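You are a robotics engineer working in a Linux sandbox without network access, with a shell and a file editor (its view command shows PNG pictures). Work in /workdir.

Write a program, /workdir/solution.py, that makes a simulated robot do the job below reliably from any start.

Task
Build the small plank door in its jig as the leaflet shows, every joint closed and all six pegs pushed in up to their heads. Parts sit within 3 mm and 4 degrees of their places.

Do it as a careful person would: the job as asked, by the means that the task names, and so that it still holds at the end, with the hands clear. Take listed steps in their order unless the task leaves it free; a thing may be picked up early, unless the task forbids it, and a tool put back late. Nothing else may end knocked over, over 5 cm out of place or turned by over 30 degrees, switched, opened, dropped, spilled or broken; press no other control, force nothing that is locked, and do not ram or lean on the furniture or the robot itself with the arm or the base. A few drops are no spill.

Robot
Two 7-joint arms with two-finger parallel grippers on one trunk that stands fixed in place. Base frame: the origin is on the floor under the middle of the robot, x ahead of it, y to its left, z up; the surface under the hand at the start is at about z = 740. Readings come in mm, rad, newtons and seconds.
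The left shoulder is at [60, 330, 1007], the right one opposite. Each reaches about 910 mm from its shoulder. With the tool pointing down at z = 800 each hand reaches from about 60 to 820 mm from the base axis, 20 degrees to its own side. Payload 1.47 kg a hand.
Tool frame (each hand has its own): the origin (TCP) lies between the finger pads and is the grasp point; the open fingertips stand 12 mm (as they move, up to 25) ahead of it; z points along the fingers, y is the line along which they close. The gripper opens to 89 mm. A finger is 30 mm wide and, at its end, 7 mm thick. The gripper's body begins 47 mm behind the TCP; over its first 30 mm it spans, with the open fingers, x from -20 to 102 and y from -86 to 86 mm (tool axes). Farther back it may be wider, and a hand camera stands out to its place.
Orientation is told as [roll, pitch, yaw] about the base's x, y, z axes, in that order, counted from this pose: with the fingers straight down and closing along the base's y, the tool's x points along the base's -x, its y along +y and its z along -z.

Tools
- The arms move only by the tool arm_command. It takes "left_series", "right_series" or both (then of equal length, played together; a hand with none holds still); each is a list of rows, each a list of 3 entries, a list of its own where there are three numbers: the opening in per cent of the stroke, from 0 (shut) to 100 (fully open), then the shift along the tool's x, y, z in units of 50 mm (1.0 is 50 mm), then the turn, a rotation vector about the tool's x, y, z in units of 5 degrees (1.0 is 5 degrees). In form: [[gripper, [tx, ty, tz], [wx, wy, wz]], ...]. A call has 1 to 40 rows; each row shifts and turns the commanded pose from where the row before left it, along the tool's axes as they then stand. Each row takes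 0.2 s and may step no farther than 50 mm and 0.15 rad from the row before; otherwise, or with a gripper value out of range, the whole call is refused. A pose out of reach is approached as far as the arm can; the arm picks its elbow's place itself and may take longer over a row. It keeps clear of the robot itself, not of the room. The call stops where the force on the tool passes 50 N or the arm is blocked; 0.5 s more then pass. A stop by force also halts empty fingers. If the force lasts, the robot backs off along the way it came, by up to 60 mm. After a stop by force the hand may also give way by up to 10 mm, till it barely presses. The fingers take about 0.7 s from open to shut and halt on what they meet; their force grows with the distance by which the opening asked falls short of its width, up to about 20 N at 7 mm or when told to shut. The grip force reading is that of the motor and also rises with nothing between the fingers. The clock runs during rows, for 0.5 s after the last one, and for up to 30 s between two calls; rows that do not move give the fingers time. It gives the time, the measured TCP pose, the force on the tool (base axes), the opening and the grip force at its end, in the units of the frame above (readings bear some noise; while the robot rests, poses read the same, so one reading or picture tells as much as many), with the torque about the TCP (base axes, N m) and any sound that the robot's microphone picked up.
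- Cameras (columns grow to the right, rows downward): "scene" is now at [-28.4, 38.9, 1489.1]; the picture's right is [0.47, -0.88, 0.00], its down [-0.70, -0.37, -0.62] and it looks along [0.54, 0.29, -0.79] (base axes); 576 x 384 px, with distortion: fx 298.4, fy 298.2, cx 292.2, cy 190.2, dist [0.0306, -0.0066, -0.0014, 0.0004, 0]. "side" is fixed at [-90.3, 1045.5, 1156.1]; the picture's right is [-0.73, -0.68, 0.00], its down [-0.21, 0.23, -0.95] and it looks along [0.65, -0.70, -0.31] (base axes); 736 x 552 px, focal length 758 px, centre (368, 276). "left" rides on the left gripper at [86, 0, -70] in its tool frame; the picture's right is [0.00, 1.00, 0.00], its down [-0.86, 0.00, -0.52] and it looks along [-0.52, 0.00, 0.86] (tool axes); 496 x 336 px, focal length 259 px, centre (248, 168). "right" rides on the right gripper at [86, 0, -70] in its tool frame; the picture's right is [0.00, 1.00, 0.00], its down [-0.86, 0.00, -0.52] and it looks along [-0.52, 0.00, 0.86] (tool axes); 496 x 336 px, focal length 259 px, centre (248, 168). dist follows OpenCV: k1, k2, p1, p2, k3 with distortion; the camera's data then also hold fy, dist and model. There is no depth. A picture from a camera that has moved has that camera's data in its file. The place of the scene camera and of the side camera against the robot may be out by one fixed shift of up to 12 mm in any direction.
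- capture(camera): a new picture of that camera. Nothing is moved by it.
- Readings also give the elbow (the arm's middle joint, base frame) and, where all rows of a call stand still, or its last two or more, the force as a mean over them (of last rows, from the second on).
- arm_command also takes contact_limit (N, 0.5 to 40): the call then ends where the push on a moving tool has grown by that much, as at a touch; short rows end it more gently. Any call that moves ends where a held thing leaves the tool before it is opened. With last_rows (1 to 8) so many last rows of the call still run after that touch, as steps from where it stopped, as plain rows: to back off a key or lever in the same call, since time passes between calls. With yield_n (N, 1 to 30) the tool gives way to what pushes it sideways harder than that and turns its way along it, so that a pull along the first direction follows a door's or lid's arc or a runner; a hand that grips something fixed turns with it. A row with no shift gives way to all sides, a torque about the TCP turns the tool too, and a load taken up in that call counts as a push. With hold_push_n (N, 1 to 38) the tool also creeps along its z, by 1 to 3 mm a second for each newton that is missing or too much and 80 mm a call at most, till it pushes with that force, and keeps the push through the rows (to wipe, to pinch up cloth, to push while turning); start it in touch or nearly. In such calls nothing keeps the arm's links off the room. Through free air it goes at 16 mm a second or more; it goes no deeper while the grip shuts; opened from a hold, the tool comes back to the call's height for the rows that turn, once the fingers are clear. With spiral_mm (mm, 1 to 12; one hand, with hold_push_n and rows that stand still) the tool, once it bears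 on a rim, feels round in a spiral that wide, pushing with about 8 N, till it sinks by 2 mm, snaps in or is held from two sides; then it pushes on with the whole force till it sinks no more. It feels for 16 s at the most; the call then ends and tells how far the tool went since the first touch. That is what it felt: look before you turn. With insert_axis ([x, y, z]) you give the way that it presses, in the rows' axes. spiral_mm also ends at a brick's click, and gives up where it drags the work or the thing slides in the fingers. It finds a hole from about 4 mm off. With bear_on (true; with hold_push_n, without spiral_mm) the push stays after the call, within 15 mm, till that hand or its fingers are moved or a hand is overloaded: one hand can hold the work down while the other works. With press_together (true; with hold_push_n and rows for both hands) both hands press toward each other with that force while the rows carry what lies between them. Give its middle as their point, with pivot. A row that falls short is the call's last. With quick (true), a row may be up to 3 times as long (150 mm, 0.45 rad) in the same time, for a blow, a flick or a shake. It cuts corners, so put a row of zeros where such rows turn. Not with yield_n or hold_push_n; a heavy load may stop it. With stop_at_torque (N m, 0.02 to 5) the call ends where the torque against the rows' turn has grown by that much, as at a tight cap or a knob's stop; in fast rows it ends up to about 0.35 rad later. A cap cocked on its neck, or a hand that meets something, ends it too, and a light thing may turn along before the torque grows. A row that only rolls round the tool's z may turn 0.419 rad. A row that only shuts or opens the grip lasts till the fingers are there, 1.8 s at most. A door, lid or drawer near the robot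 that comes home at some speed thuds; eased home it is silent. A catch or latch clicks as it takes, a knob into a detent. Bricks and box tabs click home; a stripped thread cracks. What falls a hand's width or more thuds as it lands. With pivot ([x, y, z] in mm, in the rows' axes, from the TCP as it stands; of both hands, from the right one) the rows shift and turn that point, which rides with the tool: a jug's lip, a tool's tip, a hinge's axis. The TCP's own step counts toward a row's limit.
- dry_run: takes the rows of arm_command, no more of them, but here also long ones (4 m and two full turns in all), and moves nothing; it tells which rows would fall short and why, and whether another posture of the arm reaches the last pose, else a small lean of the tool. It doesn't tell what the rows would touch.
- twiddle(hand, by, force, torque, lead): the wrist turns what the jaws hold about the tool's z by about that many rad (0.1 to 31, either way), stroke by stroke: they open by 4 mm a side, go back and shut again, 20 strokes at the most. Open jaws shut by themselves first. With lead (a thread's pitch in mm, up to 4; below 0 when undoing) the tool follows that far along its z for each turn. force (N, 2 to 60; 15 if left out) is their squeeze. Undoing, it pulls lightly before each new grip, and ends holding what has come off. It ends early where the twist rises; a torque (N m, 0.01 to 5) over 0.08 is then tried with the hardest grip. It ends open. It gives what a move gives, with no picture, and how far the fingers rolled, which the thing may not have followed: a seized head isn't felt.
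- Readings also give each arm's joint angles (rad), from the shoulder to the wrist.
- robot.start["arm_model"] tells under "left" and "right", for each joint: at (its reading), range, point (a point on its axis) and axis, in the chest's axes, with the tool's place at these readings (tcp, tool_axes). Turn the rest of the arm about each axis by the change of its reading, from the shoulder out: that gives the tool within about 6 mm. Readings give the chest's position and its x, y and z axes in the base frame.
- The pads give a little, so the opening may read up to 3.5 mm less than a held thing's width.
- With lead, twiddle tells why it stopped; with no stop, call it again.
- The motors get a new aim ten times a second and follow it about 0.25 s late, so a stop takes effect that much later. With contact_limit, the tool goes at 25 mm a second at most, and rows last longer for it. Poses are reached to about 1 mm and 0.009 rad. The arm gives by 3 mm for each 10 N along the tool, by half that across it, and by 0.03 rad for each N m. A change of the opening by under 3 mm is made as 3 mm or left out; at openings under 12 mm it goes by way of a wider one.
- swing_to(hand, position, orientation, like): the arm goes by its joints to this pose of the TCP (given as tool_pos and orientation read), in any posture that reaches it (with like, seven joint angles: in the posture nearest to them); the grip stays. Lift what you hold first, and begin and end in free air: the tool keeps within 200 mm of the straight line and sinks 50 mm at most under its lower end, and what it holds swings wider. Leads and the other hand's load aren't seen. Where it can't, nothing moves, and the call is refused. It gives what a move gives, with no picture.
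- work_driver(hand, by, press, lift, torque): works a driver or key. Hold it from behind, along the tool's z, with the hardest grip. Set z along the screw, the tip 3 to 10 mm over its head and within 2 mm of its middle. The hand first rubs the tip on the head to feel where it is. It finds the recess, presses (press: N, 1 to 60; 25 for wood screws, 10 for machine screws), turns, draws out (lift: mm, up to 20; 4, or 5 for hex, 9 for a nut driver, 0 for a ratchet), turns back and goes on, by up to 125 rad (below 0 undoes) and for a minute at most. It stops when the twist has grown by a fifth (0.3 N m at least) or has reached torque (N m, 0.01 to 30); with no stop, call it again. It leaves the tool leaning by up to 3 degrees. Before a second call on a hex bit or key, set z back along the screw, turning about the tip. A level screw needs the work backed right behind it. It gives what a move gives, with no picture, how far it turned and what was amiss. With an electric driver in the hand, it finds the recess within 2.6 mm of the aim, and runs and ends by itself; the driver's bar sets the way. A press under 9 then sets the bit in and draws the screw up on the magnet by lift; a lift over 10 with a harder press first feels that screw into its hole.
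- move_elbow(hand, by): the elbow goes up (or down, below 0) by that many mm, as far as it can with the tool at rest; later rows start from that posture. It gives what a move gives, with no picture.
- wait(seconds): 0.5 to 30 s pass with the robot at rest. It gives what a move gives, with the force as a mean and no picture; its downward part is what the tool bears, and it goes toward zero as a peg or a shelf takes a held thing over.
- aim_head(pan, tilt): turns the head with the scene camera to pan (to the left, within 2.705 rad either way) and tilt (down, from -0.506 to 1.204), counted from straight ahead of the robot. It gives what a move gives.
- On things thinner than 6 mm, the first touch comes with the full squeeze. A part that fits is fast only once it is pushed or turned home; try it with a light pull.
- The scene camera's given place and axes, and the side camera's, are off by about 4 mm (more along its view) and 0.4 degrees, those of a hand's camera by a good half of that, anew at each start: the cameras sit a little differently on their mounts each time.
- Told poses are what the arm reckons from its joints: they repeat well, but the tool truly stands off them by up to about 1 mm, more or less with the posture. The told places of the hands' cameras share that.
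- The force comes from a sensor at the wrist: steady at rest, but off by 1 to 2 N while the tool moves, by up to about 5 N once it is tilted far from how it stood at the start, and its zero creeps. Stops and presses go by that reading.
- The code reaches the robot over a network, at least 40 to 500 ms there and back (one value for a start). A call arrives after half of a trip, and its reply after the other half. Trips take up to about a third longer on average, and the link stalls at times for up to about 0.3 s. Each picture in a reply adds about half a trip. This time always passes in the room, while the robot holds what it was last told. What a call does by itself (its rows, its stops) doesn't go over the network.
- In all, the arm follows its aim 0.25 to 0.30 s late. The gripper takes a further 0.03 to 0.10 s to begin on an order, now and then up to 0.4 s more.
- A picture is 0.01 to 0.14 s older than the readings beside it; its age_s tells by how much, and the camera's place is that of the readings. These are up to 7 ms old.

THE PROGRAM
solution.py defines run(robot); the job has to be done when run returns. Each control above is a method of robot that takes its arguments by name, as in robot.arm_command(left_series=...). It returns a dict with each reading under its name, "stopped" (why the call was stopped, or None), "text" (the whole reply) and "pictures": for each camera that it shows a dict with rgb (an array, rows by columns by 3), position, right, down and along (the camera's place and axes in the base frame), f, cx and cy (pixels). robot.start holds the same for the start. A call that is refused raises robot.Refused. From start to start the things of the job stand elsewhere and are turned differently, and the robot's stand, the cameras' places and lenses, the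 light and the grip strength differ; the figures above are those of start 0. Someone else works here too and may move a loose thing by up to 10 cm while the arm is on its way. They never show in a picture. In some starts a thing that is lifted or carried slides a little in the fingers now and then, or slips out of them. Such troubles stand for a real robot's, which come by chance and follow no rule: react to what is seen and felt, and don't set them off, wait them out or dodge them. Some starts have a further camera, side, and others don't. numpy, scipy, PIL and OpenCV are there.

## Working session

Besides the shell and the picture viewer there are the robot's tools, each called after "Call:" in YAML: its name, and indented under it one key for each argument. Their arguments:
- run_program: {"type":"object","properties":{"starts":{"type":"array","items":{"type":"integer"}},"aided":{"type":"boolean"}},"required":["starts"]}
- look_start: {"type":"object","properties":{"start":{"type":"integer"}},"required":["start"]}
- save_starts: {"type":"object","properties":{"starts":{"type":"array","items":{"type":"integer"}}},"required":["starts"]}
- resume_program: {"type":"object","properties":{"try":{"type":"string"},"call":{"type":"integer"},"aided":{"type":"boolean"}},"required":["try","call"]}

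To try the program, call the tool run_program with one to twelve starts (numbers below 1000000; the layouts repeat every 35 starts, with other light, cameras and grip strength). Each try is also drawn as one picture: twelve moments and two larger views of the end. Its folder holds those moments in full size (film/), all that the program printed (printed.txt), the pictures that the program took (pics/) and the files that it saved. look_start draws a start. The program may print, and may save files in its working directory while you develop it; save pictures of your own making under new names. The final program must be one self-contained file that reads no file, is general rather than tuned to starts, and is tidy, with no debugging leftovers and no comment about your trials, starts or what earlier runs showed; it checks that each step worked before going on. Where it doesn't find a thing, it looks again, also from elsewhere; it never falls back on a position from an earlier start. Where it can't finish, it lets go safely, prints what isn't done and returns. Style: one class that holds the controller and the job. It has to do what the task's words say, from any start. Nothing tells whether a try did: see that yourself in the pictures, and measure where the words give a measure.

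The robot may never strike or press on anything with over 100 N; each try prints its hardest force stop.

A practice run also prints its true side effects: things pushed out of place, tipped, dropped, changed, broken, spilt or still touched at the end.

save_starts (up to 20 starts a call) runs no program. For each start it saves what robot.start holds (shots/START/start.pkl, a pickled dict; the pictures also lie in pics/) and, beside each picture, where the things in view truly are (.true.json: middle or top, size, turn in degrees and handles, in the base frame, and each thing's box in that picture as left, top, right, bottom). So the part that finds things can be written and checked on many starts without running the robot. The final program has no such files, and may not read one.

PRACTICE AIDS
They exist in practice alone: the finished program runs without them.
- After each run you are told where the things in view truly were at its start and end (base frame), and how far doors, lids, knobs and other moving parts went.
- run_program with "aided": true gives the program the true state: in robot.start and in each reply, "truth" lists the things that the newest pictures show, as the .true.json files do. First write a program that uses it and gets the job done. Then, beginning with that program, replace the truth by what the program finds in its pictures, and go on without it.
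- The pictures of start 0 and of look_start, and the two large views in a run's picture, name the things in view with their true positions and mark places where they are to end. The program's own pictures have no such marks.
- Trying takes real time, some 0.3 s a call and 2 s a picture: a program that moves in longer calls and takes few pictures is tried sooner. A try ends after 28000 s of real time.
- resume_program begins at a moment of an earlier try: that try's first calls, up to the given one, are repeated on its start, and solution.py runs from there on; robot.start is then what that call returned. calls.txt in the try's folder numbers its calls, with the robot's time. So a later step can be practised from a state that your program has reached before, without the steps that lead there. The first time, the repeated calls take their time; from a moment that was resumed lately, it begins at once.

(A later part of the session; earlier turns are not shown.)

Call:
run_program:
  starts: [74,68,70,44,45,49,50,52,53,55,57,61]

```text
start 74: the program ran to its end; ended at 4625 s after 2500 calls; force stops 0; side effects: none; picture: runs/021_start74/film.png
truly, at the start (base frame, mm): 
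truly, at the end (base frame, mm): door stile middle [672.0, 340.0, 790.0], turned 90.0 degrees; door stile middle [672.0, 341.0, 950.0], turned 90.0 degrees; end rail middle [672.0, 505.0, 870.0], turned -90.0 degrees; middle rail middle [672.0, 341.0, 870.0], turned 90.0 degrees; end rail middle [672.0, 175.0, 870.0], turned 90.0 degrees; door board middle [672.0, 425.0, 902.0], turned -90.0 degrees; door board middle [672.0, 255.0, 836.0], turned 90.0 degrees; door board middle [672.0, 425.0, 836.0], turned -90.0 degrees; door board middle [672.0, 256.0, 902.0], turned -90.0 degrees; oak peg middle [669.0, 340.0, 953.0], turned -90.0 degrees; oak peg middle [486.0, 636.0, 745.0], turned -94.0 degrees; oak peg middle [668.0, 340.0, 786.0], turned -90.0 degrees; oak peg middle [520.0, 59.0, 767.0], turned -90.0 degrees; oak peg middle [668.0, 175.0, 786.0], turned -90.0 degrees; oak peg middle [669.0, 506.0, 787.0], turned -90.0 degrees; brass lever middle [620.0, -150.0, 759.0], turned -90.0 degrees

start 68: the program ran to its end; ended at 1995 s after 870 calls; force stops 0; side effects: none; picture: runs/021_start68/film.png
truly, at the start (base frame, mm): door stile middle [447.0, 255.0, 760.0], turned 97.0 degrees; door stile middle [363.0, 269.0, 760.0], turned -88.0 degrees; end rail middle [605.0, 542.0, 789.0], turned 23.0 degrees; middle rail middle [631.0, 471.0, 782.0], turned -159.0 degrees; end rail middle [661.0, 207.0, 751.0], turned -175.0 degrees; door board middle [512.0, -30.0, 781.0], turned -90.0 degrees; door board middle [552.0, -30.0, 781.0], turned -90.0 degrees; door board middle [592.0, -30.0, 781.0], turned -90.0 degrees; door board middle [632.0, -30.0, 781.0], turned -90.0 degrees; oak peg middle [420.0, 629.0, 767.0], turned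 -90.0 degrees; oak peg middle [420.0, 591.0, 767.0], turned -90.0 degrees; oak peg middle [420.0, 553.0, 767.0], turned -90.0 degrees; oak peg middle [420.0, 9.0, 767.0], turned -90.0 degrees; oak peg middle [420.0, -29.0, 767.0], turned -90.0 degrees; oak peg middle [420.0, -67.0, 767.0], turned -90.0 degrees; brass lever middle [520.0, -200.0, 759.0], turned -90.0 degrees
truly, at the end (base frame, mm): door stile middle [572.0, 290.0, 790.0], turned 90.0 degrees; door stile middle [572.0, 290.0, 950.0], turned 90.0 degrees; end rail middle [572.0, 455.0, 870.0], turned -90.0 degrees; middle rail middle [572.0, 291.0, 870.0], turned 90.0 degrees; end rail middle [572.0, 125.0, 870.0], turned 90.0 degrees; door board middle [572.0, 205.0, 836.0], turned 90.0 degrees; door board middle [572.0, 375.0, 836.0], turned 90.0 degrees; door board middle [572.0, 205.0, 902.0], turned -90.0 degrees; door board middle [572.0, 375.0, 902.0], turned 90.0 degrees; oak peg middle [569.0, 456.0, 952.0], turned -90.0 degrees; oak peg middle [568.0, 125.0, 952.0], turned -90.0 degrees; oak peg middle [568.0, 291.0, 953.0], turned -90.0 degrees; oak peg middle [568.0, 126.0, 786.0], turned -90.0 degrees; oak peg middle [568.0, 290.0, 786.0], turned -90.0 degrees; oak peg middle [568.0, 455.0, 786.0], turned -90.0 degrees; dead bolt middle [372.0, -498.0, 747.0], turned -90.0 degrees

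start 70: the program ran to its end; ended at 2403 s after 1085 calls; force stops 0; side effects: none; picture: runs/021_start70/film.png
truly, at the start (base frame, mm): 
truly, at the end (base frame, mm): door stile middle [522.0, 340.0, 790.0], turned -90.0 degrees; door stile middle [522.0, 341.0, 950.0], turned 90.0 degrees; end rail middle [522.0, 176.0, 870.0], turned 90.0 degrees; middle rail middle [522.0, 341.0, 870.0], turned -90.0 degrees; end rail middle [522.0, 506.0, 870.0], turned -90.0 degrees; door board middle [522.0, 426.0, 836.0], turned 90.0 degrees; door board middle [522.0, 256.0, 836.0], turned 90.0 degrees; door board middle [522.0, 256.0, 902.0], turned -90.0 degrees; door board middle [522.0, 426.0, 902.0], turned -90.0 degrees; oak peg middle [518.0, 506.0, 952.0], turned -90.0 degrees; oak peg middle [519.0, 341.0, 952.0], turned -90.0 degrees; oak peg middle [519.0, 176.0, 952.0], turned -90.0 degrees; oak peg middle [518.0, 505.0, 786.0], turned -90.0 degrees; oak peg middle [518.0, 340.0, 786.0], turned -90.0 degrees; oak peg middle [518.0, 176.0, 786.0], turned -90.0 degrees; dead bolt middle [322.0, -448.0, 747.0], turned -90.0 degrees

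start 44: the program ran to its end; ended at 1528 s after 722 calls; force stops 0; side effects: none; picture: runs/021_start44/film.png
truly, at the start (base frame, mm): door stile middle [521.0, 128.0, 760.0], turned 90.0 degrees; door stile middle [423.0, 253.0, 760.0], turned -97.0 degrees; end rail middle [547.0, 711.0, 751.0], turned -87.0 degrees; middle rail middle [520.0, 359.0, 782.0], turned 67.0 degrees; end rail middle [726.0, 648.0, 751.0], turned 5.0 degrees; door board middle [562.0, -30.0, 781.0], turned -90.0 degrees; door board middle [602.0, -30.0, 781.0], turned -90.0 degrees; door board middle [642.0, -30.0, 781.0], turned -90.0 degrees; door board middle [682.0, -30.0, 781.0], turned -90.0 degrees; oak peg middle [470.0, 629.0, 767.0], turned -90.0 degrees; oak peg middle [470.0, 591.0, 767.0], turned -90.0 degrees; oak peg middle [470.0, 553.0, 767.0], turned -90.0 degrees; oak peg middle [470.0, 9.0, 767.0], turned -90.0 degrees; oak peg middle [470.0, -29.0, 767.0], turned -90.0 degrees; oak peg middle [470.0, -67.0, 767.0], turned -90.0 degrees; latch bolt middle [480.0, -495.0, 747.0], turned -90.0 degrees
truly, at the end (base frame, mm): door stile middle [621.0, 290.0, 790.0], turned -90.0 degrees; door stile middle [622.0, 290.0, 950.0], turned 90.0 degrees; end rail middle [622.0, 455.0, 870.0], turned -89.0 degrees; middle rail middle [622.0, 290.0, 870.0], turned -90.0 degrees; end rail middle [622.0, 125.0, 870.0], turned 90.0 degrees; door board middle [622.0, 205.0, 836.0], turned 90.0 degrees; door board middle [622.0, 375.0, 836.0], turned 90.0 degrees; door board middle [622.0, 205.0, 902.0], turned -90.0 degrees; door board middle [622.0, 375.0, 902.0], turned 90.0 degrees; oak peg middle [618.0, 455.0, 786.0], turned -90.0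 degrees; oak peg middle [618.0, 289.0, 787.0], turned -90.0 degrees; oak peg middle [618.0, 124.0, 786.0], turned -90.0 degrees; oak peg middle [618.0, 455.0, 953.0], turned -90.0 degrees; oak peg middle [619.0, 290.0, 953.0], turned -90.0 degrees; oak peg middle [619.0, 125.0, 952.0], turned -90.0 degrees; dead bolt middle [422.0, -498.0, 747.0], turned -90.0 degrees

start 45: the program ran to its end; ended at 1663 s after 818 calls; force stops 0; side effects: none; picture: runs/021_start45/film.png
truly, at the start (base frame, mm): door stile middle [540.0, 288.0, 760.0], turned -95.0 degrees; door stile middle [403.0, 225.0, 760.0], turned -94.0 degrees; end rail middle [692.0, 650.0, 751.0], turned 53.0 degrees; middle rail middle [732.0, 440.0, 751.0], turned 164.0 degrees; end rail middle [373.0, 538.0, 751.0], turned 163.0 degrees; door board middle [562.0, -80.0, 781.0], turned -90.0 degrees; door board middle [602.0, -80.0, 781.0], turned -90.0 degrees; door board middle [642.0, -80.0, 781.0], turned -90.0 degrees; door board middle [682.0, -80.0, 781.0], turned -90.0 degrees; oak peg middle [470.0, 579.0, 767.0], turned -90.0 degrees; oak peg middle [470.0, 541.0, 767.0], turned -90.0 degrees; oak peg middle [470.0, 503.0, 767.0], turned -90.0 degrees; oak peg middle [470.0, -41.0, 767.0], turned -90.0 degrees; oak peg middle [470.0, -79.0, 767.0], turned -90.0 degrees; oak peg middle [470.0, -117.0, 767.0], turned -90.0 degrees; brass lever middle [570.0, -249.0, 759.0], turned -90.0 degrees
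truly, at the end (base frame, mm): door stile middle [621.0, 240.0, 790.0], turned -90.0 degrees; door stile middle [622.0, 241.0, 950.0], turned 90.0 degrees; end rail middle [622.0, 76.0, 870.0], turned 90.0 degrees; middle rail middle [622.0, 241.0, 870.0], turned -90.0 degrees; end rail middle [622.0, 406.0, 870.0], turned -90.0 degrees; door board middle [622.0, 326.0, 836.0], turned 90.0 degrees; door board middle [622.0, 156.0, 836.0], turned 90.0 degrees; door board middle [622.0, 156.0, 902.0], turned 90.0 degrees; door board middle [622.0, 326.0, 902.0], turned 90.0 degrees; oak peg middle [618.0, 76.0, 952.0], turned -90.0 degrees; oak peg middle [617.0, 241.0, 953.0], turned -89.0 degrees; oak peg middle [618.0, 406.0, 952.0], turned -90.0 degrees; oak peg middle [618.0, 240.0, 786.0], turned -90.0 degrees; oak peg middle [618.0, 75.0, 786.0], turned -90.0 degrees; oak peg middle [618.0, 405.0, 786.0], turned -90.0 degrees; dead bolt middle [422.0, -548.0, 747.0], turned -90.0 degrees

start 49: the program ran to its end; ended at 1592 s after 796 calls; force stops 0; side effects: none; picture: runs/021_start49/film.png
truly, at the start (base frame, mm): door stile middle [519.0, 250.0, 760.0], turned -90.0 degrees; door stile middle [453.0, 202.0, 760.0], turned -91.0 degrees; end rail middle [598.0, 161.0, 751.0], turned 174.0 degrees; middle rail middle [790.0, 647.0, 751.0], turned 44.0 degrees; end rail middle [493.0, 630.0, 751.0], turned 133.0 degrees; door board middle [612.0, -80.0, 781.0], turned -90.0 degrees; door board middle [652.0, -80.0, 781.0], turned -90.0 degrees; door board middle [692.0, -80.0, 781.0], turned -90.0 degrees; door board middle [732.0, -80.0, 781.0], turned -90.0 degrees; oak peg middle [520.0, 579.0, 767.0], turned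 -90.0 degrees; oak peg middle [520.0, 541.0, 767.0], turned -90.0 degrees; oak peg middle [520.0, 503.0, 767.0], turned -90.0 degrees; oak peg middle [520.0, -41.0, 767.0], turned -90.0 degrees; oak peg middle [520.0, -79.0, 767.0], turned -90.0 degrees; oak peg middle [520.0, -117.0, 767.0], turned -90.0 degrees
truly, at the end (base frame, mm): door stile middle [671.0, 241.0, 790.0], turned -90.0 degrees; door stile middle [672.0, 241.0, 950.0], turned -90.0 degrees; end rail middle [672.0, 76.0, 870.0], turned 90.0 degrees; middle rail middle [672.0, 241.0, 870.0], turned -90.0 degrees; end rail middle [672.0, 406.0, 870.0], turned -90.0 degrees; door board middle [672.0, 325.0, 836.0], turned -90.0 degrees; door board middle [672.0, 156.0, 836.0], turned -90.0 degrees; door board middle [672.0, 155.0, 902.0], turned -90.0 degrees; door board middle [672.0, 325.0, 902.0], turned 90.0 degrees; oak peg middle [668.0, 406.0, 786.0], turned -90.0 degrees; oak peg middle [668.0, 240.0, 786.0], turned -90.0 degrees; oak peg middle [668.0, 76.0, 786.0], turned -92.0 degrees; oak peg middle [669.0, 76.0, 952.0], turned -90.0 degrees; oak peg middle [669.0, 406.0, 953.0], turned -90.0 degrees; oak peg middle [669.0, 240.0, 952.0], turned -90.0 degrees; dead bolt middle [472.0, -548.0, 747.0], turned -90.0 degrees

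start 50: the program ran to its end; ended at 1595 s after 783 calls; force stops 0; side effects: none; picture: runs/021_start50/film.png
truly, at the start (base frame, mm): door stile middle [376.0, -25.0, 760.0], turned -89.0 degrees; door stile middle [427.0, 240.0, 760.0], turned -90.0 degrees; end rail middle [562.0, 552.0, 821.0], turned 89.0 degrees; middle rail middle [514.0, 252.0, 751.0], turned 14.0 degrees; end rail middle [756.0, 446.0, 751.0], turned 143.0 degrees; door board middle [562.0, -80.0, 781.0], turned -90.0 degrees; door board middle [602.0, -80.0, 781.0], turned -90.0 degrees; door board middle [642.0, -80.0, 781.0], turned -90.0 degrees; door board middle [682.0, -80.0, 781.0], turned -90.0 degrees; oak peg middle [470.0, 579.0, 767.0], turned -90.0 degrees; oak peg middle [470.0, 541.0, 767.0], turned -90.0 degrees; oak peg middle [470.0, 503.0, 767.0], turned -90.0 degrees; oak peg middle [470.0, -41.0, 767.0], turned -90.0 degrees; oak peg middle [470.0, -79.0, 767.0], turned -90.0 degrees; oak peg middle [470.0, -117.0, 767.0], turned -90.0 degrees; brass lever middle [570.0, -250.0, 759.0], turned -90.0 degrees
truly, at the end (base frame, mm): door stile middle [622.0, 240.0, 790.0], turned -90.0 degrees; door stile middle [622.0, 241.0, 950.0], turned 90.0 degrees; end rail middle [622.0, 406.0, 870.0], turned -90.0 degrees; middle rail middle [622.0, 241.0, 870.0], turned 90.0 degrees; end rail middle [622.0, 76.0, 870.0], turned 90.0 degrees; door board middle [622.0, 155.0, 836.0], turned 90.0 degrees; door board middle [622.0, 325.0, 836.0], turned -90.0 degrees; door board middle [622.0, 156.0, 902.0], turned 90.0 degrees; door board middle [622.0, 326.0, 902.0], turned -90.0 degrees; oak peg middle [618.0, 75.0, 786.0], turned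 -90.0 degrees; oak peg middle [618.0, 406.0, 786.0], turned -90.0 degrees; oak peg middle [618.0, 240.0, 786.0], turned -90.0 degrees; oak peg middle [619.0, 406.0, 952.0], turned -90.0 degrees; oak peg middle [619.0, 76.0, 952.0], turned -90.0 degrees; oak peg middle [619.0, 242.0, 953.0], turned -90.0 degrees; dead bolt middle [422.0, -548.0, 747.0], turned -90.0 degrees

start 52: the program ran to its end; ended at 1718 s after 736 calls; force stops 0; side effects: none; picture: runs/021_start52/film.png
truly, at the start (base frame, mm): door stile middle [516.0, 239.0, 760.0], turned -90.0 degrees; door stile middle [440.0, 227.0, 760.0], turned -91.0 degrees; end rail middle [390.0, 547.0, 751.0], turned -28.0 degrees; middle rail middle [730.0, 740.0, 751.0], turned 143.0 degrees; end rail middle [740.0, 288.0, 751.0], turned 21.0 degrees; door board middle [562.0, -80.0, 781.0], turned -90.0 degrees; door board middle [602.0, -80.0, 781.0], turned -90.0 degrees; door board middle [642.0, -80.0, 781.0], turned -90.0 degrees; door board middle [682.0, -80.0, 781.0], turned -90.0 degrees; oak peg middle [470.0, 579.0, 767.0], turned -90.0 degrees; oak peg middle [470.0, 541.0, 767.0], turned -90.0 degrees; oak peg middle [470.0, 503.0, 767.0], turned -90.0 degrees; oak peg middle [470.0, -41.0, 767.0], turned -90.0 degrees; oak peg middle [470.0, -79.0, 767.0], turned -90.0 degrees; oak peg middle [470.0, -117.0, 767.0], turned -90.0 degrees
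truly, at the end (base frame, mm): door stile middle [622.0, 240.0, 790.0], turned -90.0 degrees; door stile middle [622.0, 240.0, 950.0], turned -90.0 degrees; end rail middle [622.0, 404.0, 870.0], turned -89.0 degrees; middle rail middle [622.0, 239.0, 870.0], turned -90.0 degrees; end rail middle [622.0, 74.0, 870.0], turned 90.0 degrees; door board middle [622.0, 154.0, 836.0], turned 90.0 degrees; door board middle [622.0, 324.0, 836.0], turned 90.0 degrees; door board middle [622.0, 324.0, 902.0], turned -90.0 degrees; door board middle [622.0, 154.0, 902.0], turned -90.0 degrees; oak peg middle [619.0, 405.0, 952.0], turned -90.0 degrees; oak peg middle [619.0, 239.0, 953.0], turned -90.0 degrees; oak peg middle [619.0, 75.0, 952.0], turned -90.0 degrees; oak peg middle [618.0, 74.0, 786.0], turned -90.0 degrees; oak peg middle [618.0, 405.0, 786.0], turned -90.0 degrees; oak peg middle [618.0, 240.0, 786.0], turned -90.0 degrees; dead bolt middle [422.0, -548.0, 747.0], turned -90.0 degrees

start 53: the program ran to its end; ended at 2000 s after 885 calls; force stops 0; side effects: none; picture: runs/021_start53/film.png
truly, at the start (base frame, mm): door stile middle [463.0, 251.0, 760.0], turned 86.0 degrees; door stile middle [363.0, 251.0, 760.0], turned -80.0 degrees; end rail middle [363.0, 597.0, 751.0], turned 173.0 degrees; middle rail middle [667.0, 428.0, 754.0], turned -149.0 degrees; end rail middle [541.0, 567.0, 797.0], turned 10.0 degrees; door board middle [512.0, -30.0, 781.0], turned -90.0 degrees; door board middle [552.0, -30.0, 781.0], turned -90.0 degrees; door board middle [592.0, -30.0, 781.0], turned -90.0 degrees; door board middle [632.0, -30.0, 781.0], turned -90.0 degrees; oak peg middle [420.0, 629.0, 767.0], turned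 -90.0 degrees; oak peg middle [420.0, 591.0, 767.0], turned -90.0 degrees; oak peg middle [420.0, 553.0, 767.0], turned -90.0 degrees; oak peg middle [420.0, 9.0, 767.0], turned -90.0 degrees; oak peg middle [420.0, -29.0, 767.0], turned -90.0 degrees; oak peg middle [420.0, -67.0, 767.0], turned -90.0 degrees; brass lever middle [520.0, -200.0, 759.0], turned -90.0 degrees
truly, at the end (base frame, mm): door stile middle [572.0, 290.0, 790.0], turned -90.0 degrees; door stile middle [572.0, 290.0, 950.0], turned 90.0 degrees; end rail middle [572.0, 125.0, 870.0], turned 90.0 degrees; middle rail middle [572.0, 290.0, 870.0], turned -90.0 degrees; end rail middle [572.0, 455.0, 870.0], turned -89.0 degrees; door board middle [572.0, 375.0, 836.0], turned -90.0 degrees; door board middle [572.0, 206.0, 836.0], turned -90.0 degrees; door board middle [572.0, 206.0, 902.0], turned -90.0 degrees; door board middle [572.0, 376.0, 902.0], turned 90.0 degrees; oak peg middle [569.0, 455.0, 952.0], turned -90.0 degrees; oak peg middle [569.0, 290.0, 952.0], turned -90.0 degrees; oak peg middle [569.0, 126.0, 952.0], turned -90.0 degrees; oak peg middle [568.0, 455.0, 786.0], turned -90.0 degrees; oak peg middle [568.0, 290.0, 786.0], turned -90.0 degrees; oak peg middle [568.0, 124.0, 786.0], turned -90.0 degrees; dead bolt middle [372.0, -498.0, 747.0], turned -90.0 degrees

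start 55: the program ran to its end; ended at 1748 s after 809 calls; force stops 0; side effects: none; picture: runs/021_start55/film.png
truly, at the start (base frame, mm): door stile middle [548.0, 255.0, 760.0], turned 83.0 degrees; door stile middle [447.0, 260.0, 760.0], turned -96.0 degrees; end rail middle [527.0, 650.0, 751.0], turned 44.0 degrees; middle rail middle [785.0, 497.0, 751.0], turned 177.0 degrees; end rail middle [539.0, 468.0, 788.0], turned 109.0 degrees; door board middle [612.0, -80.0, 781.0], turned -90.0 degrees; door board middle [652.0, -80.0, 781.0], turned -90.0 degrees; door board middle [692.0, -80.0, 781.0], turned -90.0 degrees; door board middle [732.0, -80.0, 781.0], turned -90.0 degrees; oak peg middle [520.0, 579.0, 767.0], turned -90.0 degrees; oak peg middle [520.0, 541.0, 767.0], turned -90.0 degrees; oak peg middle [520.0, 502.0, 767.0], turned -90.0 degrees; oak peg middle [520.0, -41.0, 767.0], turned -90.0 degrees; oak peg middle [520.0, -79.0, 767.0], turned -90.0 degrees; oak peg middle [520.0, -117.0, 767.0], turned -90.0 degrees
truly, at the end (base frame, mm): door stile middle [671.0, 240.0, 790.0], turned -90.0 degrees; door stile middle [672.0, 240.0, 950.0], turned -90.0 degrees; end rail middle [672.0, 405.0, 870.0], turned -90.0 degrees; middle rail middle [672.0, 240.0, 870.0], turned 90.0 degrees; end rail middle [672.0, 75.0, 870.0], turned 90.0 degrees; door board middle [672.0, 155.0, 836.0], turned -90.0 degrees; door board middle [672.0, 325.0, 836.0], turned -90.0 degrees; door board middle [672.0, 325.0, 902.0], turned -90.0 degrees; door board middle [672.0, 154.0, 902.0], turned 90.0 degrees; oak peg middle [668.0, 405.0, 786.0], turned -90.0 degrees; oak peg middle [668.0, 240.0, 786.0], turned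 -90.0 degrees; oak peg middle [668.0, 76.0, 786.0], turned -90.0 degrees; oak peg middle [669.0, 241.0, 953.0], turned -90.0 degrees; oak peg middle [668.0, 405.0, 952.0], turned -90.0 degrees; oak peg middle [669.0, 76.0, 953.0], turned -90.0 degrees; dead bolt middle [472.0, -548.0, 747.0], turned -90.0 degrees

start 57: the program ran to its end; ended at 1568 s after 766 calls; force stops 0; side effects: none; picture: runs/021_start57/film.png
truly, at the start (base frame, mm): door stile middle [507.0, 249.0, 760.0], turned 88.0 degrees; door stile middle [440.0, 186.0, 760.0], turned -96.0 degrees; end rail middle [683.0, 405.0, 768.0], turned 88.0 degrees; middle rail middle [743.0, 547.0, 751.0], turned -14.0 degrees; end rail middle [760.0, 227.0, 769.0], turned 85.0 degrees; door board middle [562.0, -80.0, 781.0], turned -90.0 degrees; door board middle [602.0, -80.0, 781.0], turned -90.0 degrees; door board middle [642.0, -80.0, 781.0], turned -90.0 degrees; door board middle [682.0, -80.0, 781.0], turned -90.0 degrees; oak peg middle [470.0, 579.0, 767.0], turned -90.0 degrees; oak peg middle [470.0, 541.0, 767.0], turned -90.0 degrees; oak peg middle [470.0, 503.0, 767.0], turned -90.0 degrees; oak peg middle [470.0, -41.0, 767.0], turned -90.0 degrees; oak peg middle [470.0, -79.0, 767.0], turned -90.0 degrees; oak peg middle [470.0, -117.0, 767.0], turned -90.0 degrees; brass lever middle [570.0, -249.0, 759.0], turned -90.0 degrees
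truly, at the end (base frame, mm): door stile middle [621.0, 240.0, 790.0], turned 90.0 degrees; door stile middle [622.0, 240.0, 950.0], turned -90.0 degrees; end rail middle [622.0, 405.0, 870.0], turned -89.0 degrees; middle rail middle [622.0, 240.0, 870.0], turned 90.0 degrees; end rail middle [622.0, 75.0, 870.0], turned 90.0 degrees; door board middle [622.0, 324.0, 836.0], turned -90.0 degrees; door board middle [622.0, 155.0, 836.0], turned 90.0 degrees; door board middle [622.0, 325.0, 902.0], turned 90.0 degrees; door board middle [622.0, 154.0, 902.0], turned -90.0 degrees; oak peg middle [618.0, 405.0, 952.0], turned -90.0 degrees; oak peg middle [618.0, 75.0, 786.0], turned -90.0 degrees; oak peg middle [618.0, 405.0, 786.0], turned -90.0 degrees; oak peg middle [618.0, 239.0, 786.0], turned -90.0 degrees; oak peg middle [619.0, 240.0, 952.0], turned -90.0 degrees; oak peg middle [619.0, 75.0, 952.0], turned -90.0 degrees; dead bolt middle [422.0, -548.0, 747.0], turned -90.0 degrees

start 61: the program ran to its end; ended at 1999 s after 845 calls; force stops 0; side effects: none; picture: runs/021_start61/film.png
truly, at the start (base frame, mm): door stile middle [428.0, 247.0, 760.0], turned -87.0 degrees; door stile middle [313.0, 270.0, 760.0], turned -99.0 degrees; end rail middle [646.0, 350.0, 751.0], turned 8.0 degrees; middle rail middle [592.0, 765.0, 751.0], turned 180.0 degrees; end rail middle [514.0, 771.0, 751.0], turned 160.0 degrees; door board middle [462.0, -80.0, 781.0], turned -90.0 degrees; door board middle [502.0, -80.0, 781.0], turned -90.0 degrees; door board middle [542.0, -80.0, 781.0], turned -90.0 degrees; door board middle [582.0, -80.0, 781.0], turned -90.0 degrees; oak peg middle [370.0, 579.0, 767.0], turned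 -90.0 degrees; oak peg middle [370.0, 541.0, 767.0], turned -90.0 degrees; oak peg middle [370.0, 503.0, 767.0], turned -90.0 degrees; oak peg middle [370.0, -41.0, 767.0], turned -90.0 degrees; oak peg middle [370.0, -79.0, 767.0], turned -90.0 degrees; oak peg middle [370.0, -117.0, 767.0], turned -90.0 degrees; brass lever middle [470.0, -249.0, 759.0], turned -90.0 degrees
truly, at the end (base frame, mm): door stile middle [521.0, 240.0, 790.0], turned 90.0 degrees; door stile middle [522.0, 240.0, 950.0], turned 90.0 degrees; end rail middle [522.0, 76.0, 870.0], turned 90.0 degrees; middle rail middle [522.0, 241.0, 870.0], turned -90.0 degrees; end rail middle [522.0, 406.0, 870.0], turned -90.0 degrees; door board middle [522.0, 156.0, 836.0], turned 90.0 degrees; door board middle [522.0, 326.0, 836.0], turned -90.0 degrees; door board middle [522.0, 156.0, 902.0], turned 90.0 degrees; door board middle [522.0, 326.0, 902.0], turned -90.0 degrees; oak peg middle [518.0, 406.0, 787.0], turned -90.0 degrees; oak peg middle [519.0, 405.0, 952.0], turned -90.0 degrees; oak peg middle [519.0, 75.0, 952.0], turned -90.0 degrees; oak peg middle [519.0, 241.0, 952.0], turned -90.0 degrees; oak peg middle [518.0, 75.0, 786.0], turned -90.0 degrees; oak peg middle [518.0, 241.0, 786.0], turned -90.0 degrees; dead bolt middle [322.0, -548.0, 747.0], turned -90.0 degrees
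```

```bash
cd /workdir; python3 dev/sm.py '021_*' | cut -c1-420; grep -E "PLAN|PUSH|SETBACK|BARS|find" runs/021_start74/log.txt | cut -c1-190 | tail -70; cat runs/021_start74/printed.txt
```

```text
44: |S+.|E+.|E+. <483 v49 middle rail isn't where it was> |M+.|B++.|B++.|B++.|B++.|S+.|P+.|P+.|P+.|P+.|P+.|P+(1.4,8.9)p-18.9........ END 1498s cpu 124 calls 722
45: |S+.|M+.|E+.|E+.|B <559 v60 board slipped out> |B++.|B++.|B++.|B++(2.1,3.2)|S <969 v111 stile slipped out> |Srr------+.|P+.|P+.|P+.|P+(0.7,5.5)p-18.4.|P+.|P+........ END 1674s cpu 177 calls 818
49: |S+.|none|push <401 v34 middle rail isn't where it was> |E+.|M+.|E+.|B++.|B++.|B++.|none|B+|B++.|S+.|P+.|P+.|P+.|P+.|P+.|P+(1.3,8.0)p-17.2........ END 1569s cpu 137 calls 796
50: |S+.|E+.|E+.|M+.|B++.|B++(1.9,2.8)|B++.|B++(1.5,1.8)|S <929 v107 stile slipped out> |S+(1.2,1.7)p0.6.|P+.|P+(1.0,5.6)p0.1.|P+.|P+.|P+(1.0,7.6)p-19.4.|P+........ END 1612s cpu 140 calls 783
52: |S-+.|E+.|M+.g|E++.|B++(2.3,2.5)|B++.|B++(1.8,3.2)|B++.|S+(1.6,3.8)p1.1(1.6,2.6)|P+.|P+.|P+.|P+(1.3,9.2)p-17.7.|P+.|P+(0.9,3.9)p-18.9.(1.6,2.1)...... END 1663s cpu 134 calls 736
53: |E|S++.|M+.|Err+.|E+(1.1,3.2)p1.3.|B++.|B++(2.2,3.6)p3.5(2.1,3.5)|B++(2.1,4.6)p0.8.|B++(1.9,3.6)p1.5(2.3,4.0)|S+(0.9,2.4)p0.6(1.1,1.5)|P+(0.8,3.7)p-1.8r.|P--+.|P+.|P+(1.2,10.1)p-19.4.|P+.|P <1693 v180 peg isn't where it was> |P+(1.5,7.8)p-17.6.(4.4,2.9)...... END 1834s cpu 160 calls 885
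55: |S+.|none|push|M+. <485 v45 end rail isn't where it was> |E+.|E+.|B++(1.5,2.5)|B++.|B++(1.7,2.9)|none|B+|B++.|S+.|P+.|P+.|P+.|P+.|P+(0.7,8.7)p-19.7.|P+........ END 1690s cpu 140 calls 809
57: |E|S+.|E+.|M+.|E+.|B++.|B++(1.5,1.9)|B++(1.9,2.6)|B++(1.5,2.6)|S+.|P+.|P+.|P+(0.8,4.6)p-0.0.|P+(0.6,9.6)p-20.0.|P+.|P+(0.9,8.2)p-17.8........ END 1538s cpu 136 calls 766
61: |S+.|E+.|M+.|E+.|B++(1.3,1.9)|B++(1.1,1.8)|B++(1.3,1.6)|B++.|S <958 v100 stile slipped out> |none|S <1097 v115 stile isn't where it was> |S+.|P+.|P+(0.9,5.6)p-19.1.|P+(1.2,5.3)p-19.7.|P+.|P+.|P+(1.4,8.0)p-18.4........ END 1815s cpu 178 calls 845
68: |S-+.g|E|E+(1.7,1.6)p2.6. <482 v51 end rail isn't where it was> |M+.|E+.|B++.|B++(1.3,2.9)|B++.|B++.|S+.|P <1113 v136 peg isn't where it was> |P--+(0.9,2.6)p1.9.|P-+.|P+.|P+(1.1,9.5)p-19.4.|Pr+(0.8,10.1)p-19.8.|P+.(2.8,0.3)...... END 1781s cpu 155 calls 870
70: |S+.|M|E+. <538 v48 end rail isn't where it was> |none|push|E <650 v65 end rail slipped out> |E+.|M+.|B++.|B++.|B++(1.3,3.9)p0.3.|B++(1.4,2.9)|S <1211 v137 stile slipped out> |S<>|Sr------------- <1438 v174 stile doesn't enter its place> r <1476 v176 stile isn't where it was> |S+.|P+.|P+.|P+(0.7,4.5)p-0.2.|P+(0.8,3.5)p-19.9.|P+(0.3,2.1)p-16.0.|P+........ END 2108s cpu 224 calls 1085
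74: |S-------------+(5.2,7.4)p4.7(1.4,3.7)p4.6(1.5,3.3)p4.6 <490 v46 stile doesn't sit right> |S <510 v50 stile isn't where it was> |S--------+-------- <661 v77 stile doesn't enter its place>  <691 v79 stile isn't where it was> (2.6,1.6)p4.2(1.1,3.8)p4.8(1.3,3.4)p4.6 <799 v92 stile doesn't sit right> |S <817 v96 stile isn't where it was> |S--------------+(4.3,-0.8)|M|E------------- <1162 v149 end rail doesn't enter i
 1759 PLAN board at [610.  21. 777.] -> [672. 256. 834.] cost -0.5 ease 1.00 w 8/22 pick [-10.  -2.  90.] home [-10.   0.  89.] short 24 grip [-1. -7. 39.] n27
 1768 SETBACK the board isn't where it was
 1784 PLAN board at [610.  22. 777.] -> [672. 256. 834.] cost -0.5 ease 1.00 w 8/22 pick [-10.  -2.  90.] home [-10.   0.  89.] short 24 grip [-1. -7. 39.] n27
 1791 SETBACK the board isn't where it was
 1802 PLAN board at [610.  22. 777.] -> [672. 426. 834.] cost -0.4 ease 0.99 w 8/22 pick [10. -2. 90.] home [-10.   0. -90.] short 20 grip [ 1. 14. 39.] n47
 1807 SETBACK the board isn't where it was
 1822 PLAN board at [650.  22. 777.] -> [672. 256. 834.] cost -0.5 ease 1.00 w 8/22 pick [-10.  -2.  90.] home [-10.   0.  89.] short 24 grip [-1. -7. 39.] n27
 1831 SETBACK the board isn't where it was
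 1844 PLAN board at [650.  22. 777.] -> [672. 256. 834.] cost -0.3 ease 0.70 w 8/22 pick [ 10.  -2. -90.] home [-10.   0.  89.] short 24 grip [-1. -7. 39.] n49
 1920 PLAN board at [693.  20. 783.] -> [672. 426. 834.] cost -0.4 ease 0.98 w 8/22 pick [-11.  -1.  90.] home [-10.  -0.  90.] short 24 grip [ 1.  4. 44.] n31
 1999 PLAN board at [733.  19. 783.] -> [672. 256. 900.] cost -0.0 ease 0.11 w 8/22 pick [-10.  -1.  90.] home [-10.   0.  89.] short 0 grip [ 0. 12. 19.] n25
 2054 PLAN board at [610.  23. 777.] -> [672. 426. 900.] cost -1.6 ease 1.00 w 8/22 pick [ 10.  -2. -90.] home [ 10.  -0. -91.] short 0 grip [ 2. -1. 20.] n31
 2057 SETBACK the board isn't where it was
 2065 PLAN board at [609.  24. 776.] -> [672. 426. 900.] cost -1.4 ease 1.00 w 8/22 pick [10. -2. 90.] home [-10.   0. -91.] short 0 grip [ 2. -0. 26.] n46
 2068 SETBACK the board isn't where it was
 2073 PLAN board at [610.  23. 777.] -> [672. 426. 900.] cost -0.8 ease 0.70 w 8/22 pick [  0.  -2. -90.] home [ 0. -0. 89.] short 0 grip [ 2. -1. 20.] n45
 2077 SETBACK the board isn't where it was
 2082 PLAN board at [609.  24. 776.] -> [672. 426. 900.] cost -1.5 ease 1.00 w 8/22 pick [-10.  -2.  90.] home [ 10.  -0. -91.] short 0 grip [ 2. -1. 20.] n46
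 2085 SETBACK the board isn't where it was
 2090 PLAN board at [610.  23. 777.] -> [672. 426. 900.] cost -1.5 ease 1.00 w 8/22 pick [ -0.  -2. -90.] home [ -0.   0. -91.] short 0 grip [ 2. -1. 20.] n30
 2093 SETBACK the board isn't where it was
 2099 PLAN board at [609.  23. 776.] -> [672. 426. 900.] cost -1.3 ease 1.00 w 8/22 pick [10. -2. 90.] home [-10.   0. -91.] short 0 grip [ 2. -0. 26.] n46
 2102 SETBACK the board isn't where it was
 2107 PLAN board at [610.  23. 777.] -> [672. 426. 900.] cost -0.9 ease 0.70 w 8/22 pick [-10.  -2. -90.] home [10. -0. 89.] short 0 grip [ 2. -5. 26.] n45
 2111 SETBACK the board isn't where it was
 2117 PLAN board at [609.  23. 776.] -> [672. 426. 900.] cost -1.1 ease 1.00 w 8/22 pick [10. -2. 90.] home [10. -0. 89.] short 0 grip [ 2. -5. 26.] n31
 2120 SETBACK the board isn't where it was
 2125 PLAN board at [610.  23. 777.] -> [672. 426. 900.] cost -1.3 ease 0.91 w 8/22 pick [-20.  -2. -90.] home [-20.   0. -91.] short 0 grip [ 2.  8. 31.] n30
 2181 PLAN stile at [451. 360. 760.] -> [672. 341. 948.] cost -1.6 ease 1.00 w 22/36 pick [-10.  -1.  91.] home [ 10.  -0. -90.] short 0 grip [ 0. -6. 14.] n46
 2287 SETBACK the stile doesn't sit right
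 2293 PLAN stile at [673. 339. 950.] -> [672. 341. 948.] cost -1.5 ease 1.00 w 22/36 pick [-10.  -0.  90.] home [ 10.  -0. -90.] short 0 grip [ 0. -5. 15.] n39
 2397 SETBACK the stile doesn't sit right
 2402 PLAN stile at [673. 341. 952.] -> [672. 341. 948.] cost -1.2 ease 0.70 w 22/36 pick [ 10.  -0. -90.] home [-10.   0.  90.] short 0 grip [ 0.  3. 15.] n39
 2479 PLAN peg at [521. 601. 768.] -> [669. 341. 785.] cost 1.7 ease 0.53 w 12/26 pick [ -0. -21.  -0.] home [ -0. -20.  -0.] short 0 grip [-36.  -1.  17.] n23
 2536 PLAN peg at [519. 637. 766.] -> [669. 506. 785.] cost 1.7 ease 1.00 w 12/26 pick [ -0. -22.  -0.] home [ -0. -20.  -0.] short 0 grip [-36.  -1.  13.] n20
 2636 SETBACK the peg doesn't enter its place
 2654 SETBACK the peg isn't where it was
 2675   find peg 0.36 0.36 [647.33 349.25 792.7 ]
 2758   find peg 0.14 0.14 [470.65 640.53 749.02]
 2774 PLAN peg at [521. 679. 767.] -> [669. 506. 785.] cost 1.8 ease 1.00 w 12/26 pick [ -0. -21.  -0.] home [ -0. -20.  -0.] short 0 grip [-36.  -1.  13.] n20
 2785 SETBACK the peg isn't where it was
 2799 PLAN peg at [521.  55. 764.] -> [669. 176. 785.] cost 1.2 ease 1.00 w 12/26 pick [  0. -25.   1.] home [ -0. -20.  -0.] short 0 grip [-37.  -1.  18.] n19
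 2802 SETBACK the peg isn't where it was
 2808 PLAN peg at [521.  55. 764.] -> [669. 176. 785.] cost 1.1 ease 1.00 w 12/26 pick [  0. -25.   1.] home [ -0. -20.  -0.] short 0 grip [-37.  -1.  18.] n19
 2813 SETBACK the fingers met something beside the peg
 2820 PLAN peg at [521.  55. 764.] -> [669. 176. 785.] cost 1.4 ease 1.00 w 12/26 pick [  0. -25.   1.] home [ -0. -20.  -0.] short 0 grip [-37.  -1.  18.] n19
 2827 SETBACK the peg isn't where it was
 2834 PLAN peg at [521.  18. 766.] -> [669. 176. 785.] cost 1.1 ease 1.00 w 12/26 pick [  0. -25.   1.] home [ -0. -20.  -0.] short 0 grip [-37.  -1.  18.] n20
 2889 PLAN peg at [519. -19. 768.] -> [669. 506. 785.] cost 1.5 ease 1.00 w 12/26 pick [  0. -35.   1.] home [ -0. -30.  -0.] short 0 grip [-35.  -1.  11.] n30
 3024 PLAN peg at [521. 679. 768.] -> [669. 341. 951.] cost 5.3 ease 0.83 w 12/26 pick [-0. -1. -0.] home [-0. -0. -0.] short 0 grip [-26.   0.  10.] n27
 3035 SETBACK the peg isn't where it was
 3044 PLAN peg at [519. 677. 767.] -> [669. 341. 951.] cost 5.5 ease 0.83 w 12/26 pick [-0. -1. -0.] home [-0. -0. -0.] short 0 grip [-26.   0.  10.] n27
 3128 SETBACK the peg isn't where it was
 3163   find peg 0.40 0.40 [483.05 636.64 742.75]
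 3252   find peg 0.37 0.37 [486.1  637.3  745.72]
 3282   find peg 0.11 0.12 [521.89  56.43 762.86]
 3369   find peg 0.30 0.30 [484.79 638.15 745.79]
 3369 SETBACK no part can be taken
 3398   find peg 0.49 0.49 [484.86 638.36 742.92]
 3478   find peg 0.12 0.12 [469.47 639.29 748.62]
 3509   find peg 0.10 0.10 [502.14  59.   770.51]
 3589   find peg 0.26 0.26 [485.01 638.05 744.32]
 3589 SETBACK no part can be taken
 3614   find peg 0.44 0.44 [482.83 638.3  745.31]
 3723   find peg 0.20 0.20 [482.75 638.91 746.97]
 3761   find peg 0.10 0.10 [502.26  61.95 777.  ]
 3861   find peg 0.18 0.18 [469.49 639.91 749.5 ]
 3861 SETBACK no part can be taken
 3895   find peg 0.58 0.58 [484.26 637.07 745.39]
 3928   find peg 0.13 0.13 [503.23  62.04 776.28]
```

```bash
cd /workdir; grep -vE "move|swing|REFUSED|DRY" runs/021_start74/log.txt | cut -c1-170 | head -75; grep -h "missing" runs/02[01]_*/log.txt | cut -c1-140
```

```text
    3 CHECKPOINT 0 view 0
    4    text every row is in reach
    9    text every row is in reach
   11    view 0
   14    text every row is in reach
   16    view 1
   20    text every row is in reach
   22    view 2
   22    text every row is in reach
   27    view 3
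   30    text every row is in reach
   32    view 4
   32    text every row is in reach
   36    view 5
   36    text every row is in reach
   38    view 6
   38    text every row is in reach
   41    view 7
   41    text every row is in reach
   43    view 8
   44    text every row is in reach
   46    view 9
   47    text every row is in reach
   51    view 10
   52    text every row is in reach
   54    view 11
   55    text every row is in reach
   57    view 12
   58    text every row is in reach
   60    view 13
   61    text every row is in reach
   63    view 14
   63    text every row is in reach
   68    view 15
   68    text every row is in reach
   71    view 16
   71    text every row is in reach
   73    view 17
   74    text every row is in reach
   76    view 18
   77    text every row is in reach
   81    view 19
   96   find jig 0.36 0.36 [670.76 338.93 740.16]
   99   find stand 0.42 0.42 [673.2  640.38 740.01]
  104   find peg block 0.38 0.38 [527.62  22.69 740.  ]
  108   find peg block 0.36 0.36 [526.94 640.56 740.06]
  140   find jig 0.63 0.63 [672.32 340.81 738.14]
  145   find stand 0.58 0.58 [672.69 641.36 739.88]
  151   find peg block 0.52 0.52 [529.07 641.23 739.9 ]
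  157   find peg block 0.42 0.42 [527.98  23.09 740.04]
  182   find full rack 0.53 0.53 [672.    20.58 739.61]
  190   find leaflet 0.52 0.52 [875.89 421.59 740.05]
  203   find stile 0.74 0.74 [552.61 318.91 758.12]
  214   find stile 0.61 0.61 [451.24 361.27 757.97]
  229   find middle rail 0.60 0.60 [810.16 443.72 773.71]
  246   find end rail 0.60 0.60 [788.94 386.15 747.45]
  260   find end rail 0.58 0.58 [610.86 804.47 747.62]
  292 missing [] mount [-1.69  0.76  2.11  7.06 10.72 -6.44]
  292 CHECKPOINT 70 view 20
  302    text every row is in reach
  304    view 20
  305    text every row is in reach
  307    view 21
  308   track stile 531 [0.87 0.75] [552.32 317.69 757.62] [ 0.11  0.99 -1.08 -0.07 -0.14 -0.14]
  308   track stile 399 [0.78 0.55] [450.64 359.43 758.83] [2.96 2.16 0.15 0.02 9.01 0.1 ]
  309   track middle rail 215 [0.58] [812.05 443.59 772.66] [ 3.51 -0.3  -1.44  1.3  -0.17 -2.3 ]
  309   track end rail unseen 138
  309   track board unseen 0
  309   track board unseen 0
  309   track peg unseen 0
  310 PLAN stile at [552. 318. 758.] -> [672. 341. 788.] cost -1.7 ease 1.00 w 22/36 pick [  1.  -0. -81.] home [  0.  -0. -90.] short 0 grip [ 0.  0. 12.] n16
  311    text every row is in reach
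  315    view 22
  316   track stile 199 [0.81] [549.54 317.3  757.64] [ 2.81 -0.04  0.04 -0.03  0.38  0.17]
  318    view 23
  387 missing [] mount [ 0.91  2.07  1.4  -3.31  2.55  0.06]
  377 missing [] mount [-1.44  1.48  1.45 -0.32 -4.83  4.63]
  400 missing [] mount [ 1.1  -0.93 -6.71 -2.16  0.5   0.28]
  414 missing [] mount [-1.33  1.14 -2.2   0.66  2.65  1.27]
  400 missing [] mount [ 0.37  2.    0.25  2.01  4.21 -1.03]
  375 missing [] mount [ 1.07  1.53 -2.    1.24 -4.89 -1.38]
  356 missing [] mount [-1.41  1.89 -2.51  5.66  3.69 -2.26]
  401 missing [] mount [-0.66 -0.64 -4.59 -2.31  2.2  -3.92]
  413 missing ['middle rail'] mount [-0.68  1.05 -1.01 -2.26 -5.84 -1.2 ]
  386 missing [] mount [-1.04  1.16 -3.72 -0.88  3.08 -1.91]
  388 missing [] mount [-0.48 -0.5  -6.13  0.89 -2.23 -4.16]
  404 missing [] mount [ 0.5  -1.7  -6.37  2.06  0.26 -0.4 ]
  282 missing [] mount [ 0.32 -1.54  2.42  0.7   2.41  0.98]
  288 missing [] mount [-1.63  0.22  0.32  0.55  0.03 -2.23]
  300 missing [] mount [-1.62 -2.    3.44  1.02 -2.52  2.67]
  271 missing [] mount [ 0.23 -0.52 -1.22 -0.2  -0.17  2.37]
  289 missing [] mount [-2.45  1.42 -0.15  1.16  0.62 -1.18]
  299 missing [] mount [-0.15 -1.93 -0.79 -2.5   5.17  1.59]
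  288 missing [] mount [ 0.9   1.89  0.59 -1.84  0.57  2.48]
  304 missing [] mount [ 3.37  1.37 -1.58  1.65 -5.22 -3.09]
  285 missing [] mount [1.14 2.07 3.28 2.1  1.53 1.26]
  282 missing [] mount [ 1.1   2.59 -0.87 -1.02  4.85 -7.7 ]
  301 missing [] mount [ 0.83  2.62 -0.3  -1.83 -3.74 -6.82]
  292 missing [] mount [-1.69  0.76  2.11  7.06 10.72 -6.44]
```

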